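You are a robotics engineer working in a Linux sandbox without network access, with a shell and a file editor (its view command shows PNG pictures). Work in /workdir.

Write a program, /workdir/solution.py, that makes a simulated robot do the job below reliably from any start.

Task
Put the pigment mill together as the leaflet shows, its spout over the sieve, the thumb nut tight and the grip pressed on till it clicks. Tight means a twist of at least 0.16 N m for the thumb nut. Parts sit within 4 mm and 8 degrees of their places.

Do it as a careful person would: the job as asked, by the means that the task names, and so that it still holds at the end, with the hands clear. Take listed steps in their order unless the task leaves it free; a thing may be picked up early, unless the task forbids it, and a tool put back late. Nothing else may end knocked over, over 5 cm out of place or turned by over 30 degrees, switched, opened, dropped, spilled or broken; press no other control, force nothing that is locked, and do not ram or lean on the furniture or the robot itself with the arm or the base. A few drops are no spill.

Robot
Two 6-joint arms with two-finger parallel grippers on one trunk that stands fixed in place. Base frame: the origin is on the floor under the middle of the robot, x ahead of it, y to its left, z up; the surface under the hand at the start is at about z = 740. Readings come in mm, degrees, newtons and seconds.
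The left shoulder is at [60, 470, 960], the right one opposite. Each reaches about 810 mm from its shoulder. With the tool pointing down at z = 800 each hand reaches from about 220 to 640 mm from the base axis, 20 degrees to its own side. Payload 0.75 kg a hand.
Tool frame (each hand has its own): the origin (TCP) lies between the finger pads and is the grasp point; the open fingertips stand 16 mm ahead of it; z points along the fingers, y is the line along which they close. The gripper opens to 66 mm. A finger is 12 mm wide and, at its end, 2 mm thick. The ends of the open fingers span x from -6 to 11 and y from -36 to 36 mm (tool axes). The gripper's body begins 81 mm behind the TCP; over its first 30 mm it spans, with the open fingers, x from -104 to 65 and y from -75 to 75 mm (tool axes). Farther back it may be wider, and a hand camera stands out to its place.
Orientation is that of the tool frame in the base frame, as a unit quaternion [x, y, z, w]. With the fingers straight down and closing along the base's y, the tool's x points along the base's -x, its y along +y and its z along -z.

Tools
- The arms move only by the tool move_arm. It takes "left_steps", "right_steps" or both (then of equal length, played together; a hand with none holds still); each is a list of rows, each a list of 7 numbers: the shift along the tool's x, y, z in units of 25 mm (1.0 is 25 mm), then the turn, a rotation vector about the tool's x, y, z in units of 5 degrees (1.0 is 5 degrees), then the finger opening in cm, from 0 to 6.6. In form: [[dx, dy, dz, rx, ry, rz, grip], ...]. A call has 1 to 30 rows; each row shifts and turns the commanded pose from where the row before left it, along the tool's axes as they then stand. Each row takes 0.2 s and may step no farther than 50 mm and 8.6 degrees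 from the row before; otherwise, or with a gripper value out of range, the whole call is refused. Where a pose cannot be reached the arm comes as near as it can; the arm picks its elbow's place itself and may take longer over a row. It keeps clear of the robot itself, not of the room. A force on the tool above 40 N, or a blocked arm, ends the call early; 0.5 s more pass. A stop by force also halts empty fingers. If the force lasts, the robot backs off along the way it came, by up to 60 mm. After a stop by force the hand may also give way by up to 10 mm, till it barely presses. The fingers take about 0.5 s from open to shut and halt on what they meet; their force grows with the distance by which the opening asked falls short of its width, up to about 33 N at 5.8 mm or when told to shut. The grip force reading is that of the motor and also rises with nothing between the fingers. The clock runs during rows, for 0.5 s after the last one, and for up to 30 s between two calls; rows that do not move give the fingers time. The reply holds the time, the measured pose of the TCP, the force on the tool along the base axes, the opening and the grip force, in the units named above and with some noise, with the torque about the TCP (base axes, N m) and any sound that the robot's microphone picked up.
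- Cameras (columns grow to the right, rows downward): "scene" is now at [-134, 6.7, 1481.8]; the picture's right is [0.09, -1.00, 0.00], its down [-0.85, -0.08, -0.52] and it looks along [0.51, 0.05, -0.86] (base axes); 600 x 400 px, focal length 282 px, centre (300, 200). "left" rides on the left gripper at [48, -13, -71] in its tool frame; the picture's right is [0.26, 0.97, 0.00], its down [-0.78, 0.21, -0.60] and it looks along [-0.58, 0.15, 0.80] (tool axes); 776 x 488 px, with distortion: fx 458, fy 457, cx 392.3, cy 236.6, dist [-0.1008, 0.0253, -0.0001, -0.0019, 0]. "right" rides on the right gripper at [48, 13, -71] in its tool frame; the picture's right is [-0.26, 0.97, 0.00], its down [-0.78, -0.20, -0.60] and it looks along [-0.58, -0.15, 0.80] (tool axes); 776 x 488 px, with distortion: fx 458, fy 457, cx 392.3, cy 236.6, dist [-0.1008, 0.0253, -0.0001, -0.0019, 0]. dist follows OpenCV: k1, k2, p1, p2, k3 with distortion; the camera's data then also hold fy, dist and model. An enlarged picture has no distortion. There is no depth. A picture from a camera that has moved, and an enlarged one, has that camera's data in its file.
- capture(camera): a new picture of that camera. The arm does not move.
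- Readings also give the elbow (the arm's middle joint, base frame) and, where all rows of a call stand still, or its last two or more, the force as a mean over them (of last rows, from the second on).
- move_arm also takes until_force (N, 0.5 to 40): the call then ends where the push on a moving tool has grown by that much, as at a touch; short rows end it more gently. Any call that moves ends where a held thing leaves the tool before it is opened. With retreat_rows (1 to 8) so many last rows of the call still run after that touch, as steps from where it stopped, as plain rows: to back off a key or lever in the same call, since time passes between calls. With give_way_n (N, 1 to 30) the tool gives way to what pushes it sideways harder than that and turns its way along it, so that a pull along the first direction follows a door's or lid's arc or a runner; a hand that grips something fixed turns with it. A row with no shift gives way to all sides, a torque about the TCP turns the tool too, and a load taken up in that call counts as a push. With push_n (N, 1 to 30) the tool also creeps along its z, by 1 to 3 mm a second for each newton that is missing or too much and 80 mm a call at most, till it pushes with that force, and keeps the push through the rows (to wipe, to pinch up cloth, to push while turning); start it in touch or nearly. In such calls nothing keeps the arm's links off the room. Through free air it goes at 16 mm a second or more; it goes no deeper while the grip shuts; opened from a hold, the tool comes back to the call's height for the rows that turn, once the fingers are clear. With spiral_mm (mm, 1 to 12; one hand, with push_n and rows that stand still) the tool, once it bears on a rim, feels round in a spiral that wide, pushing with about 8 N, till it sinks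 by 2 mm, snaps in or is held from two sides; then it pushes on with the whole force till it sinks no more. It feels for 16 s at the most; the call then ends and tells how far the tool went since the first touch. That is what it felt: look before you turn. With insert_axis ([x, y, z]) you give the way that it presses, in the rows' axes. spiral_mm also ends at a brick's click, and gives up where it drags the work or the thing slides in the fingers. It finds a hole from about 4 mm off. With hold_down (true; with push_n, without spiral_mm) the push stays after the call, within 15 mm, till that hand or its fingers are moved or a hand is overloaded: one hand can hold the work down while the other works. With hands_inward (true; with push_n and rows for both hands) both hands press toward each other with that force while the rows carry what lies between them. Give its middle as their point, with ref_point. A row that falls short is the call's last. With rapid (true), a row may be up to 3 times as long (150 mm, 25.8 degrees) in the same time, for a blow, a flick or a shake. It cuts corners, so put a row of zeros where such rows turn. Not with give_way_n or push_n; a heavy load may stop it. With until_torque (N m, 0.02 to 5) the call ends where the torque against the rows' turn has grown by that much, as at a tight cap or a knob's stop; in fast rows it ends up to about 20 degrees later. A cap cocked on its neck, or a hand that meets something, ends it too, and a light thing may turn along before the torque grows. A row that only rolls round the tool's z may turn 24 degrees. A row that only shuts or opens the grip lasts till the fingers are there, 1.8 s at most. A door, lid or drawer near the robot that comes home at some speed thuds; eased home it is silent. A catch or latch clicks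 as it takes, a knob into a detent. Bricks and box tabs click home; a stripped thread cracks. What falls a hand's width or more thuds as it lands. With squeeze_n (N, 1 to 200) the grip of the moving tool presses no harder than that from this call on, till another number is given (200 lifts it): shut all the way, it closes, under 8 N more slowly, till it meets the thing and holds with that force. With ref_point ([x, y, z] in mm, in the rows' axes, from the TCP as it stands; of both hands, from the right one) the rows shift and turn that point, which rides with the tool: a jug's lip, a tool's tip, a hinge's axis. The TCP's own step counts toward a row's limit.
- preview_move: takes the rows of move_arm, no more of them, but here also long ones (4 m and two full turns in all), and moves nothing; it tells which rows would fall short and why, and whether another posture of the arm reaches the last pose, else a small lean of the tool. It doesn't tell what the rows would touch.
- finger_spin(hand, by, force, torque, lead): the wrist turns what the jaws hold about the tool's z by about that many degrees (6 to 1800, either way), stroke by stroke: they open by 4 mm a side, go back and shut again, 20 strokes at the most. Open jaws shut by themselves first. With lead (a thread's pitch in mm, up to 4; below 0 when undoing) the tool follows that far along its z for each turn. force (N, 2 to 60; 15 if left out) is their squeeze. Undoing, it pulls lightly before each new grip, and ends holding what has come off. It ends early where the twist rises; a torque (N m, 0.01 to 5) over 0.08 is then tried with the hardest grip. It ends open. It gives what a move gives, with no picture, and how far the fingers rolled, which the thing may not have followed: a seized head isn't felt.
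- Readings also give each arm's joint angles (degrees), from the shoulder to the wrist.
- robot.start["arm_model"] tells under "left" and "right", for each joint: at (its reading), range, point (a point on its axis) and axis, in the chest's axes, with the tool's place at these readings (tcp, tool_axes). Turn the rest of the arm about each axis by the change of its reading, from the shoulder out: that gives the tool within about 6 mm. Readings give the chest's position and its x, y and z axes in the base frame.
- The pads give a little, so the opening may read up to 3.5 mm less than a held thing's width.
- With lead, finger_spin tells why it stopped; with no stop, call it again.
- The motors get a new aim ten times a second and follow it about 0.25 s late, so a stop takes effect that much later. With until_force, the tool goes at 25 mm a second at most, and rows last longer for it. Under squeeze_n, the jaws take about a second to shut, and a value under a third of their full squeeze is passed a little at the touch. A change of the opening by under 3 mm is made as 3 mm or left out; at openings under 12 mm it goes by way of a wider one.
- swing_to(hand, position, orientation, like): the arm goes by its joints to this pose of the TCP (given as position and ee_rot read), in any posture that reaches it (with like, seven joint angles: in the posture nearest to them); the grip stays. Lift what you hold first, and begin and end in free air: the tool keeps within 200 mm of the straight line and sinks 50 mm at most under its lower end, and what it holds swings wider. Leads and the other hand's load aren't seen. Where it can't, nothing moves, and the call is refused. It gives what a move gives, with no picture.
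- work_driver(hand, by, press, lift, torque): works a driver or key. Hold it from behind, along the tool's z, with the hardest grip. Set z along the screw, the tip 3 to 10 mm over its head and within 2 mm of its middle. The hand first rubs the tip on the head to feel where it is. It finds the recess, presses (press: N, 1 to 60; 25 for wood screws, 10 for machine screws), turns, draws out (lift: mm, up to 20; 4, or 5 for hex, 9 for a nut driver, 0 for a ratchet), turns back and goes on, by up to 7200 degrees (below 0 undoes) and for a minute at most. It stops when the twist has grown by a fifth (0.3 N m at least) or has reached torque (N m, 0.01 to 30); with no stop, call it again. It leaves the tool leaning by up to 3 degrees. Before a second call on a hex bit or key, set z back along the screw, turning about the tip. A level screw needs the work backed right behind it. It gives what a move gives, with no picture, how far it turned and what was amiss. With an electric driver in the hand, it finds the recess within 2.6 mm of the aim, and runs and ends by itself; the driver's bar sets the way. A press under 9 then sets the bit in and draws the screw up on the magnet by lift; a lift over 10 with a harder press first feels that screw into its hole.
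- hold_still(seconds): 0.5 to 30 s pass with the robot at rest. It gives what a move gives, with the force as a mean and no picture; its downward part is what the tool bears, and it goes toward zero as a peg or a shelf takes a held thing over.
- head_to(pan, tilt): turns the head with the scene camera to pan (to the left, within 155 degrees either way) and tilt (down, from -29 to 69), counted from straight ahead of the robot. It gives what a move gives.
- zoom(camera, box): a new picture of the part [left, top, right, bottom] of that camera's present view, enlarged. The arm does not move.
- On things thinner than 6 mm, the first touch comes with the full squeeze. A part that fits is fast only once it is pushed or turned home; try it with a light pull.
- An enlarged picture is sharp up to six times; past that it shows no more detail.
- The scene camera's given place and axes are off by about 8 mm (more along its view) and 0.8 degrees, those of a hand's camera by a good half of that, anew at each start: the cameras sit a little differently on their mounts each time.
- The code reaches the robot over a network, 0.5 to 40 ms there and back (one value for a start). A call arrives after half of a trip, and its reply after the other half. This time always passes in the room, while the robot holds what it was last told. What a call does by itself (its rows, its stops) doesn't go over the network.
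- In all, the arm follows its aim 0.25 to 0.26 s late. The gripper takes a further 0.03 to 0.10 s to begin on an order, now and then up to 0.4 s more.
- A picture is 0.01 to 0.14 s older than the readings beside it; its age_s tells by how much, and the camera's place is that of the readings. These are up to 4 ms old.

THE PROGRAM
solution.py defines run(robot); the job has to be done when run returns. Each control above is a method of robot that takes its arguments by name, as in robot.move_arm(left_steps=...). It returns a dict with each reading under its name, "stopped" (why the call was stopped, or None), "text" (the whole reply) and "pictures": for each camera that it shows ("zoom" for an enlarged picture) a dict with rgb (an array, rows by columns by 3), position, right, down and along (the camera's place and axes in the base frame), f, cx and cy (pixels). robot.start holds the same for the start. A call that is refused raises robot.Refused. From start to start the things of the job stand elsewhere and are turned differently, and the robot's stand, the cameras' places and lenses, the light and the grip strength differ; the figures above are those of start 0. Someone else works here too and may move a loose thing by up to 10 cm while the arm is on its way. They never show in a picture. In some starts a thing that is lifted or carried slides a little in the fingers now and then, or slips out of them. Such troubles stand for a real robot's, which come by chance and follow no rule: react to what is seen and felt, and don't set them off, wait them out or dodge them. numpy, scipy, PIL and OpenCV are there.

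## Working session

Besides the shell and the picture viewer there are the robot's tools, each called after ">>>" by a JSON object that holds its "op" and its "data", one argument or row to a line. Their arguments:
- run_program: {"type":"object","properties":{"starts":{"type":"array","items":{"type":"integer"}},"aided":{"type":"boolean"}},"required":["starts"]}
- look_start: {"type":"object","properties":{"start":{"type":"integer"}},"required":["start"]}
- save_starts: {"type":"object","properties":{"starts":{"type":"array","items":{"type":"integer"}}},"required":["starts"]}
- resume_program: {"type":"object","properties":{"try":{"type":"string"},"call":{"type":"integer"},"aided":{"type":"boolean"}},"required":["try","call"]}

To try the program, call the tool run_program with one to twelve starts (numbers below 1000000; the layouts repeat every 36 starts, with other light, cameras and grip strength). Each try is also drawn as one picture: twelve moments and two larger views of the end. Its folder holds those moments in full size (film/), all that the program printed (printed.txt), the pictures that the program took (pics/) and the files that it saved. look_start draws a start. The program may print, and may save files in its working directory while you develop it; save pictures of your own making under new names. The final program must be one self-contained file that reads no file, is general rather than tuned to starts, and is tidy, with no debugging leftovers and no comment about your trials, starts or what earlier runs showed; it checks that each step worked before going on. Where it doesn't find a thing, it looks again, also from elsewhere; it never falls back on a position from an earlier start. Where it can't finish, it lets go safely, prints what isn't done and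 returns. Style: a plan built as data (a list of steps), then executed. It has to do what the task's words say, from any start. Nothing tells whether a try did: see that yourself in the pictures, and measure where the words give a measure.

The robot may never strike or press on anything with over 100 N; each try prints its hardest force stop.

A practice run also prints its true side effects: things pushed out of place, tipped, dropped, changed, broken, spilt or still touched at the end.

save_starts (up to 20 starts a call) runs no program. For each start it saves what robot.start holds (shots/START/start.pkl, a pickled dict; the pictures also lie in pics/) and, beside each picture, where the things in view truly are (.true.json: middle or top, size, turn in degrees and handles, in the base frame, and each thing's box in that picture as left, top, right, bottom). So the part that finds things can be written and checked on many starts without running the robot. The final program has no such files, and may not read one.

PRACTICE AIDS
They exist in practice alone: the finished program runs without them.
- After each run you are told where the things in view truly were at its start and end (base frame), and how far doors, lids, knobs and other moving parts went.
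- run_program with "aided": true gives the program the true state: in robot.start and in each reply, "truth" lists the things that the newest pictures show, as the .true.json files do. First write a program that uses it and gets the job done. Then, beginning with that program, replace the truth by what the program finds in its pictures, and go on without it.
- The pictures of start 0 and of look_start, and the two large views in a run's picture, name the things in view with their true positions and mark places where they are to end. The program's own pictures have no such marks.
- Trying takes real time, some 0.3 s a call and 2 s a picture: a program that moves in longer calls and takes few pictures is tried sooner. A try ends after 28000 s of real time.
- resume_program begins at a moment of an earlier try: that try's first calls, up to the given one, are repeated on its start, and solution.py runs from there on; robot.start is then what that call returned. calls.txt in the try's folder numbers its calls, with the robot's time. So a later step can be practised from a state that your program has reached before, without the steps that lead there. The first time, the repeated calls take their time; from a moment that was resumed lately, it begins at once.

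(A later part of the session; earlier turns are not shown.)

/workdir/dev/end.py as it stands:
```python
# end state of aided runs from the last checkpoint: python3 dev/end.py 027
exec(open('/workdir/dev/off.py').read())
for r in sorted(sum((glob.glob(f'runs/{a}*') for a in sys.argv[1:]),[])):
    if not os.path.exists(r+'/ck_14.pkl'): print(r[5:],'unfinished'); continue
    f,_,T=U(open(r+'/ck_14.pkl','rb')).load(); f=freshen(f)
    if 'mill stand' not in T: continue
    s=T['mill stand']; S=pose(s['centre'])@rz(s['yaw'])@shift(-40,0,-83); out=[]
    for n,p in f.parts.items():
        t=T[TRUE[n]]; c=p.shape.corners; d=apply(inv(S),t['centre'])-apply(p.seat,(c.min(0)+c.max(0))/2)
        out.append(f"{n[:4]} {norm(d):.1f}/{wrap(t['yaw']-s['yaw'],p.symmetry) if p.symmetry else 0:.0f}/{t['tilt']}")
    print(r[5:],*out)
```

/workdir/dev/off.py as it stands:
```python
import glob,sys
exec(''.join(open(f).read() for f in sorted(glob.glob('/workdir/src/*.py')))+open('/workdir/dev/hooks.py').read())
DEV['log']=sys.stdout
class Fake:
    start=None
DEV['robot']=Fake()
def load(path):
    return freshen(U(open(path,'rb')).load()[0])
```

>>> {"op": "run_program", "data": {
  "starts": [200,201,202,203,212,213,214,215],
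  "aided": true
}}

```text
start 200: the program ran to its end; ended at 1316 s after 897 calls; force stops 0; side effects: none; picture: runs/035_start200/film.png
truly, at the start (base frame, mm): china cup middle [365.0, -111.0, 769.0], turned 146.0 degrees; brass sieve middle [284.0, -257.0, 758.0], turned 173.0 degrees; copper pan middle [541.0, 304.0, 763.0], turned -75.0 degrees; grey bed stone middle [406.0, 275.0, 768.0], turned -90.0 degrees; red runner stone middle [347.0, 195.0, 769.0], turned -32.0 degrees; crank arm middle [539.0, -303.0, 780.0], turned -90.0 degrees; brass collar middle [402.0, 93.0, 759.0], turned 140.0 degrees; thumb nut middle [321.0, -2.0, 760.0], turned -161.0 degrees; wooden grip middle [410.0, -214.0, 765.0], turned -91.0 degrees; mill stand middle [474.0, -50.0, 835.0], turned -90.0 degrees; mill work board middle [444.0, -45.0, 751.0], turned -90.0 degrees
truly, at the end (base frame, mm): china cup middle [475.0, -96.0, 781.0], turned 149.0 degrees; brass sieve middle [476.0, -95.0, 801.0], turned 134.0 degrees; copper pan middle [476.0, -23.0, 833.0], turned -90.0 degrees; grey bed stone middle [475.0, -10.0, 843.0], turned 0.0 degrees; red runner stone middle [476.0, -10.0, 876.0], turned -91.0 degrees; crank arm middle [476.0, 6.0, 901.0], turned -91.0 degrees; brass collar middle [476.0, -9.0, 902.0], turned 36.0 degrees; thumb nut middle [475.0, -9.0, 917.0], turned 61.0 degrees; wooden grip middle [477.0, 67.0, 920.0], turned -128.0 degrees; blue work t-shirt middle [482.0, 502.0, 784.0], its own corners (two of the hem, then the upper outer ends) [[576.0, 510.0, 744.0], [472.0, 483.0, 742.0], [563.0, 631.0, 752.0], [551.0, 443.0, 741.0]], the middle of its top edge [372.0, 534.0, 744.0], 12% lying open
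The mill is put together.
Could not put the cup into the ring: it is not clear how the cup lies.
The mill is put together.

start 201: the program ran to its end; ended at 345 s after 199 calls; force stops 0; side effects: none; picture: runs/035_start201/film.png
truly, at the start (base frame, mm): china cup middle [339.0, -226.0, 769.0], turned -166.0 degrees; brass sieve middle [329.0, 60.0, 762.0], turned 107.0 degrees; copper pan middle [610.0, 415.0, 761.0], turned -15.0 degrees; grey bed stone middle [374.0, 390.0, 768.0], turned -90.0 degrees; red runner stone middle [400.0, 285.0, 769.0], turned -18.0 degrees; crank arm middle [539.0, -203.0, 780.0], turned -90.0 degrees; brass collar middle [374.0, 190.0, 759.0], turned -1.0 degrees; thumb nut middle [446.0, -88.0, 760.0], turned 14.0 degrees; wooden grip middle [481.0, -333.0, 765.0], turned 144.0 degrees; mill stand middle [474.0, 50.0, 835.0], turned -90.0 degrees; mill work board middle [444.0, 55.0, 751.0], turned -90.0 degrees
truly, at the end (base frame, mm): china cup middle [349.0, -100.0, 769.0], turned -165.0 degrees; brass sieve middle [329.0, 60.0, 762.0], turned 107.0 degrees; copper pan middle [610.0, 415.0, 761.0], turned -15.0 degrees; grey bed stone middle [374.0, 390.0, 768.0], turned -90.0 degrees; red runner stone middle [400.0, 285.0, 769.0], turned -18.0 degrees; crank arm middle [539.0, -204.0, 780.0], turned -90.0 degrees; brass collar middle [374.0, 190.0, 759.0], turned -1.0 degrees; thumb nut middle [436.0, -114.0, 767.0], turned -179.0 degrees; wooden grip middle [351.0, -26.0, 765.0], turned -63.0 degrees; mill work board middle [444.0, 55.0, 751.0], turned -90.0 degrees; mill stand middle [474.0, 50.0, 835.0], turned -90.0 degrees; mill leaflet middle [731.0, 64.0, 873.0], turned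 -93.0 degrees
The mill is put together.
e 2499, in dev_dump
    p = P(open(path, 'wb')); p.keep = views; p.dump(data)
                                             ~~~~~~^^^^^^
AttributeError: Can't get local object 'body.<locals>.<lambda>'

start 202: the program ran to its end; ended at 1216 s after 853 calls; force stops 0; side effects: none; picture: runs/035_start202/film.png
truly, at the start (base frame, mm): china cup middle [280.0, -327.0, 765.0], turned 98.0 degrees; brass sieve middle [449.0, -205.0, 762.0], turned -13.0 degrees; copper pan middle [553.0, 435.0, 763.0], turned 169.0 degrees; grey bed stone middle [420.0, 448.0, 768.0], turned 130.0 degrees; red runner stone middle [423.0, 237.0, 769.0], turned -172.0 degrees; crank arm middle [539.0, -203.0, 780.0], turned -90.0 degrees; brass collar middle [355.0, 233.0, 759.0], turned 61.0 degrees; thumb nut middle [312.0, -260.0, 760.0], turned -32.0 degrees; wooden grip middle [309.0, -29.0, 765.0], turned -160.0 degrees; mill stand middle [474.0, 50.0, 835.0], turned -90.0 degrees; mill work board middle [444.0, 55.0, 751.0], turned -90.0 degrees; mill leaflet middle [722.0, 74.0, 873.0], turned -90.0 degrees
truly, at the end (base frame, mm): china cup middle [475.0, 3.0, 781.0], turned 9.0 degrees; brass sieve middle [476.0, 4.0, 801.0], turned 42.0 degrees; copper pan middle [475.0, 77.0, 833.0], turned -89.0 degrees; grey bed stone middle [474.0, 90.0, 843.0], turned 91.0 degrees; red runner stone middle [474.0, 90.0, 876.0], turned -89.0 degrees; crank arm middle [475.0, 106.0, 901.0], turned -90.0 degrees; brass collar middle [475.0, 90.0, 902.0], turned -89.0 degrees; thumb nut middle [474.0, 90.0, 917.0], turned 56.0 degrees; wooden grip middle [475.0, 167.0, 920.0], turned 102.0 degrees; blue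 work t-shirt middle [482.0, 602.0, 784.0], its own corners (two of the hem, then the upper outer ends) [[576.0, 610.0, 744.0], [472.0, 583.0, 742.0], [563.0, 731.0, 752.0], [551.0, 543.0, 741.0]], the middle of its top edge [372.0, 634.0, 744.0], 12% lying open
The mill is put together.
Could not put the cup into the ring: it is not clear how the cup lies.
The mill is put together.

start 203: the program ran to its end; ended at 1442 s after 1022 calls; force stops 0; side effects: none; picture: runs/035_start203/film.png
truly, at the start (base frame, mm): china cup middle [589.0, -422.0, 769.0], turned 59.0 degrees; brass sieve middle [455.0, -300.0, 762.0], turned -172.0 degrees; copper pan middle [559.0, 229.0, 763.0], turned -115.0 degrees; grey bed stone middle [497.0, 364.0, 766.0], turned 86.0 degrees; red runner stone middle [428.0, 266.0, 769.0], turned -105.0 degrees; crank arm middle [589.0, -303.0, 780.0], turned -90.0 degrees; brass collar middle [424.0, 376.0, 747.0], turned 171.0 degrees; thumb nut middle [446.0, -186.0, 760.0], turned 76.0 degrees; wooden grip middle [375.0, -388.0, 765.0], turned 83.0 degrees; mill stand middle [524.0, -50.0, 835.0], turned -90.0 degrees; mill work board middle [494.0, -45.0, 751.0], turned -90.0 degrees
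truly, at the end (base frame, mm): china cup middle [526.0, -97.0, 781.0], turned -172.0 degrees; brass sieve middle [527.0, -96.0, 801.0], turned 93.0 degrees; copper pan middle [526.0, -23.0, 833.0], turned -90.0 degrees; grey bed stone middle [526.0, -10.0, 843.0], turned -90.0 degrees; red runner stone middle [526.0, -9.0, 876.0], turned 90.0 degrees; crank arm middle [527.0, 8.0, 901.0], turned -90.0 degrees; brass collar middle [526.0, -10.0, 902.0], turned 2.0 degrees; thumb nut middle [525.0, -9.0, 917.0], turned 59.0 degrees; wooden grip middle [527.0, 69.0, 920.0], turned 164.0 degrees
The mill is put together.
Could not put the sieve on the cup: the right arm was stopped: stopped in row 8 (right hand): the held thing left the tool; the commanded pose is now the measured one.
Could not press the grip on till it clicks: the right arm was stopped: stopped in row 9 (right hand): the held thing left the tool; the commanded pose is now the measured one.
The mill is put together.

start 212: the program ran to its end; ended at 1227 s after 773 calls; force stops 0; side effects: none; picture: runs/035_start212/film.png
truly, at the start (base frame, mm): china cup middle [405.0, -165.0, 769.0], turned -165.0 degrees; brass sieve middle [503.0, -282.0, 762.0], turned -159.0 degrees; copper pan middle [544.0, 142.0, 763.0], turned -67.0 degrees; grey bed stone middle [494.0, 280.0, 768.0], turned 106.0 degrees; red runner stone middle [590.0, 281.0, 769.0], turned -46.0 degrees; crank arm middle [589.0, -303.0, 780.0], turned -90.0 degrees; brass collar middle [669.0, 254.0, 747.0], turned -26.0 degrees; thumb nut middle [436.0, -50.0, 760.0], turned -173.0 degrees; wooden grip middle [430.0, -287.0, 765.0], turned -93.0 degrees; mill work board middle [494.0, -45.0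, 751.0], turned -90.0 degrees; mill stand middle [524.0, -50.0, 835.0], turned -90.0 degrees; folded work t-shirt middle [513.0, 846.0, 769.0], turned -89.0 degrees; folded work t-shirt middle [530.0, 851.0, 749.0], turned -91.0 degrees; blue work t-shirt middle [532.0, 502.0, 784.0], its own corners (two of the hem, then the upper outer ends) [[626.0, 510.0, 744.0], [522.0, 483.0, 742.0], [613.0, 631.0, 752.0], [601.0, 443.0, 741.0]], the middle of its top edge [422.0, 534.0, 744.0], 12% lying open
truly, at the end (base frame, mm): china cup middle [525.0, -98.0, 781.0], turned -30.0 degrees; brass sieve middle [524.0, -97.0, 801.0], turned -27.0 degrees; copper pan middle [524.0, -23.0, 833.0], turned -90.0 degrees; grey bed stone middle [524.0, -10.0, 843.0], turned 179.0 degrees; red runner stone middle [525.0, -11.0, 876.0], turned 0.0 degrees; crank arm middle [525.0, 6.0, 901.0], turned -90.0 degrees; brass collar middle [524.0, -10.0, 902.0], turned -146.0 degrees; thumb nut middle [524.0, -10.0, 917.0], turned 14.0 degrees; wooden grip middle [525.0, 67.0, 920.0], turned -130.0 degrees
The mill is put together.
The mill is put together.

start 213: the program ran to its end; ended at 327 s after 195 calls; force stops 0; side effects: none; picture: runs/035_start213/film.png
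truly, at the start (base frame, mm): china cup middle [447.0, -121.0, 769.0], turned 168.0 degrees; brass sieve middle [356.0, 223.0, 762.0], turned -126.0 degrees; copper pan middle [585.0, 480.0, 763.0], turned 166.0 degrees; grey bed stone middle [417.0, 406.0, 768.0], turned -169.0 degrees; red runner stone middle [405.0, 317.0, 769.0], turned -107.0 degrees; crank arm middle [539.0, -103.0, 780.0], turned -90.0 degrees; brass collar middle [513.0, 368.0, 759.0], turned 125.0 degrees; thumb nut middle [401.0, -14.0, 760.0], turned -171.0 degrees; wooden grip middle [454.0, -290.0, 753.0], turned 137.0 degrees; mill stand middle [474.0, 150.0, 835.0], turned -90.0 degrees; mill work board middle [444.0, 155.0, 751.0], turned -90.0 degrees; mill leaflet middle [735.0, 168.0, 873.0], turned -86.0 degrees
truly, at the end (base frame, mm): china cup middle [350.0, 113.0, 769.0], turned -174.0 degrees; brass sieve middle [356.0, 223.0, 762.0], turned -126.0 degrees; copper pan middle [585.0, 480.0, 763.0], turned 166.0 degrees; grey bed stone middle [417.0, 406.0, 768.0], turned -169.0 degrees; red runner stone middle [405.0, 317.0, 769.0], turned -107.0 degrees; crank arm middle [539.0, -103.0, 780.0], turned -90.0 degrees; brass collar middle [513.0, 368.0, 759.0], turned 125.0 degrees; thumb nut middle [418.0, -95.0, 767.0], turned 0.0 degrees; wooden grip middle [354.0, -59.0, 765.0], turned 84.0 degrees; mill work board middle [444.0, 155.0, 751.0], turned -90.0 degrees; mill stand middle [474.0, 150.0, 835.0], turned -90.0 degrees; mill leaflet middle [735.0, 168.0, 873.0], turned -86.0 degrees
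The mill is put together.
e 2499, in dev_dump
    p = P(open(path, 'wb')); p.keep = views; p.dump(data)
                                             ~~~~~~^^^^^^
AttributeError: Can't get local object 'body.<locals>.<lambda>'

start 214: the program ran to its end; ended at 1121 s after 690 calls; force stops 0; side effects: none; picture: runs/035_start214/film.png
truly, at the start (base frame, mm): china cup middle [312.0, -22.0, 769.0], turned -137.0 degrees; brass sieve middle [407.0, -329.0, 762.0], turned 36.0 degrees; copper pan middle [599.0, 337.0, 763.0], turned 118.0 degrees; grey bed stone middle [367.0, 374.0, 768.0], turned -113.0 degrees; red runner stone middle [408.0, 229.0, 769.0], turned -126.0 degrees; crank arm middle [539.0, -253.0, 780.0], turned -90.0 degrees; brass collar middle [477.0, 337.0, 759.0], turned -174.0 degrees; thumb nut middle [366.0, -158.0, 760.0], turned -102.0 degrees; wooden grip middle [516.0, -369.0, 765.0], turned 57.0 degrees; mill stand middle [474.0, 0.0, 835.0], turned -90.0 degrees; mill work board middle [444.0, 5.0, 751.0], turned -90.0 degrees; mill leaflet middle [745.0, -24.0, 873.0], turned -93.0 degrees
truly, at the end (base frame, mm): china cup middle [476.0, -48.0, 781.0], turned -176.0 degrees; brass sieve middle [476.0, -47.0, 801.0], turned -171.0 degrees; copper pan middle [475.0, 26.0, 833.0], turned -89.0 degrees; grey bed stone middle [474.0, 39.0, 843.0], turned 90.0 degrees; red runner stone middle [475.0, 39.0, 876.0], turned -180.0 degrees; crank arm middle [474.0, 57.0, 901.0], turned -89.0 degrees; brass collar middle [474.0, 40.0, 902.0], turned 81.0 degrees; thumb nut middle [475.0, 40.0, 917.0], turned 171.0 degrees; wooden grip middle [473.0, 118.0, 920.0], turned -126.0 degrees; blue work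 t-shirt middle [482.0, 553.0, 784.0], its own corners (two of the hem, then the upper outer ends) [[576.0, 561.0, 744.0], [471.0, 534.0, 742.0], [563.0, 681.0, 752.0], [551.0, 493.0, 741.0]], the middle of its top edge [372.0, 584.0, 744.0], 12% lying open
The mill is put together.
The mill is put together.

start 215: the program ran to its end; ended at 1478 s after 902 calls; force stops 0; side effects: none; picture: runs/035_start215/film.png
truly, at the start (base frame, mm): china cup middle [366.0, -103.0, 769.0], turned -43.0 degrees; brass sieve middle [379.0, 74.0, 762.0], turned 180.0 degrees; copper pan middle [566.0, 395.0, 763.0], turned -54.0 degrees; grey bed stone middle [407.0, 443.0, 768.0], turned 143.0 degrees; red runner stone middle [418.0, 344.0, 769.0], turned -44.0 degrees; crank arm middle [589.0, -203.0, 780.0], turned -90.0 degrees; brass collar middle [409.0, 196.0, 759.0], turned -27.0 degrees; thumb nut middle [364.0, -227.0, 760.0], turned 70.0 degrees; wooden grip middle [607.0, -306.0, 765.0], turned -161.0 degrees; mill stand middle [524.0, 50.0, 835.0], turned -90.0 degrees; mill work board middle [494.0, 55.0, 751.0], turned -90.0 degrees
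truly, at the end (base frame, mm): china cup middle [526.0, 1.0, 781.0], turned -56.0 degrees; brass sieve middle [526.0, 0.0, 801.0], turned 135.0 degrees; copper pan middle [526.0, 75.0, 833.0], turned -89.0 degrees; grey bed stone middle [526.0, 88.0, 843.0], turned 0.0 degrees; red runner stone middle [526.0, 88.0, 876.0], turned 179.0 degrees; crank arm middle [527.0, 105.0, 901.0], turned -89.0 degrees; brass collar middle [526.0, 88.0, 902.0], turned -112.0 degrees; thumb nut middle [525.0, 89.0, 917.0], turned -6.0 degrees; wooden grip middle [526.0, 167.0, 920.0], turned 99.0 degrees
The mill is put together.
Could not put the cup into the ring: it is not clear how the cup lies.
The mill is put together.
```

```bash
cd /workdir && ls && ls dev src data && wc -l src/*.py && python3 dev/end.py 035
```

```text
data
dev
leaf.png
m.png
m2.png
m_scene.png
pics
runs
shots
solution.py
src
start0
data:
final_v1.py
final_v2.py
src_027
src_028
src_030
src_031
src_033
survey

dev:
base.py
build.py
col.py
crop.py
det.py
dry.py
dryhead.py
ds.py
dyn.pkl
dyn.py
dyn2.py
e1.py
e2.py
ed.py
end.py
fcup.py
fh.py
fl0.py
flip.py
flip2.py
fs.py
fs2.py
fsv.py
hand.py
hooks.py
lib.py
m.py
mc.py
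mont.py
mos.py
mount.pkl
moved.py
nut.py
off.py
pan_bundle.py
parts_bundle.py
pb.py
pb2.py
poses.pkl
r.py
replay.py
show.py
stand_bundle.py
strokes.py
sum.py
sv.py
t.py

src:
a_geometry.py
b_vision.py
c_shapes.py
d_arm.py
e_plan.py
f_find.py
g_job.py
   256 src/a_geometry.py
   239 src/b_vision.py
   255 src/c_shapes.py
   291 src/d_arm.py
   408 src/e_plan.py
   285 src/f_find.py
   720 src/g_job.py
  2454 total
035_start200 cup 1.4/0/0 siev 2.5/0/0 pan 1.6/0/0 bed  1.1/0/0 runn 1.4/-1/0 cran 1.7/-1/0 coll 1.0/0/0 thum 0.6/0/0 grip 3.3/0/0
035_start201 cup 265.0/0/0 siev 161.0/0/0 pan 371.4/75/8 bed  325.1/0/0 runn 234.4/-18/0 cran 338.6/0/0 coll 201.2/0/0 thum 239.4/0/0 grip 277.6/0/86
035_start202 cup 1.7/0/0 siev 3.1/0/0 pan 1.2/1/0 bed  0.4/1/0 runn 0.1/1/0 cran 1.1/0/0 coll 1.0/0/0 thum 0.6/0/0 grip 1.9/0/0
035_start203 cup 1.1/0/0 siev 2.4/0/0 pan 1.6/0/0 bed  1.5/0/0 runn 1.0/0/0 cran 2.1/0/0 coll 1.4/0/0 thum 0.6/0/0 grip 2.1/0/0
035_start212 cup 1.1/0/0 siev 1.4/0/0 pan 0.6/0/0 bed  0.4/-1/0 runn 1.4/0/0 cran 1.1/0/0 coll 0.1/0/0 thum 0.6/0/0 grip 1.9/0/0
035_start213 cup 224.6/0/0 siev 173.6/0/0 pan 330.2/-104/0 bed  235.8/11/0 runn 179.8/-17/0 cran 338.6/0/0 coll 231.7/0/0 thum 267.9/0/0 grip 381.8/0/86
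035_start214 cup 1.1/0/0 siev 1.7/0/0 pan 1.3/1/0 bed  1.5/0/0 runn 1.0/0/0 cran 1.2/1/0 coll 1.0/0/0 thum 0.6/0/0 grip 2.1/0/0
035_start215 cup 1.1/0/0 siev 1.3/0/0 pan 1.6/1/0 bed  1.5/0/0 runn 1.4/-1/0 cran 2.0/1/0 coll 1.4/0/0 thum 0.6/0/0 grip 1.2/0/0
```

```bash
cd /workdir && cat dev/flip2.py && cat dev/build.py
```

```text
def over(part, T): return T @ pose(part.middle) @ rx(180) @ pose(-part.middle)
def head_case(f, tag):
    f.bench.park_both(); v = f.lookout.enlarged(f.lookout.work_area())
    os.makedirs('h', exist_ok=True); dev_dump(f"h/{DEV['calls']:04d}_{tag}.pkl", (f, v, DEV['truth']), [v])
def looks(f, part, n):
    b = f.bench; st = Station(b.arms, part, part.world, b.obstacles(part), skews=SKEWS)
    for a in b.arms: st.check(a)
    opts = [(a, i) for a in b.arms for i in np.flatnonzero(st.costs[a] < 6)]
    for k in b.random.permutation(len(opts))[:n]:
        a, i = opts[k]; b.park(b.other(a)); a.opening = part.opening
        if attempt(b.reach, a, st.tools[i] @ shift(z=-BACK_OFF)) is None: dev_spot(f, a, part, a.look(), 25)
def leg(f, part):
    b = f.bench; things = b.obstacles(part)
    here = Station(b.arms, part, part.world, things, skews=SKEWS)
    ends = [Station(b.arms, part, over(part, T), things) for T in b.stages(part, False, 0, 6)]
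    routes = [[here, e] for e in ends] if lean(part.world) > 45 else [[here, Station(b.arms, part, T, things), e] for T in b.stages(part, True, 360, 3) for e in ends[:3]]
    cost, stations, legs = best_route(routes); log('flip route', part.name, cost)
    if not np.isfinite(cost): raise Trouble('no route')
    _, arm, kind = legs[0]; tool, grasp = here.best(arm, kind)
    move = Move(arm, tool, grasp, here.opening, stations[1].best(arm, kind)[0] @ inv(grasp), False)
    if f.pick(part, move): f.put_down(arm, move.target)
def turn_over(f, part, goal):
    for _ in range(4):
        if lean(part.world) > goal: return
        leg(f, part)
def body(robot):
    f = Fitter(robot); execute(f, PLAN[:4])
    k = int(re.findall(r'\d+', os.getcwd())[-1]) % 4
    todo = [[('cup', 140), ('sieve', 140)], [('cup', 140), ('thumb nut', 45)], [('cup', 45), ('sieve', 45)], [('cup', 140), ('runner stone', 140), ('thumb nut', 140)]][k]
    for n, goal in todo:
        for _ in range(3):
            f.locate(f.parts[n]); t = attempt(turn_over, f, f.parts[n], goal)
            if not t: break
            attempt(f.free_hands)
    f.bench.park_both(); checkpoint(f, 'flipped'); log('TURNED', [(n, DEV['truth'][TRUE[n]]['tilt']) for n, _ in todo])
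    cup = f.parts['cup']
    if k == 1:
        cup.T = over(cup, cup.T); cup.two_faced = False; locate, spot, hover = f.locate, f.spot, f.hover
        def blind(arm, part, reach):
            part.T = over(part, part.T)
            try: return spot(arm, part, reach)
            finally: part.T = over(part, part.T)
        def seen(*a):
            del f.locate, f.spot, f.hover; cup.two_faced = True; hover(*a)
        f.locate, f.spot, f.hover = (lambda p: None), blind, seen
    for n, _ in todo[k == 1:]: f.parts[n].found, f.parts[n].fallen = False, True
    execute(f, PLAN[4:])
import sys,glob
mode=sys.argv[1]
src=''.join(open(f).read() for f in sorted(glob.glob('/workdir/src/*.py')))
if mode=='final':
    src='\n'.join(l for l in src.split('\n') if not l.endswith('#DEV')).rstrip()+'\n'
else:
    src+=open('/workdir/dev/hooks.py').read()+open(f'/workdir/dev/{mode}.py').read()
compile(src,'solution.py','exec'); open('/workdir/solution.py','w').write(src)
```

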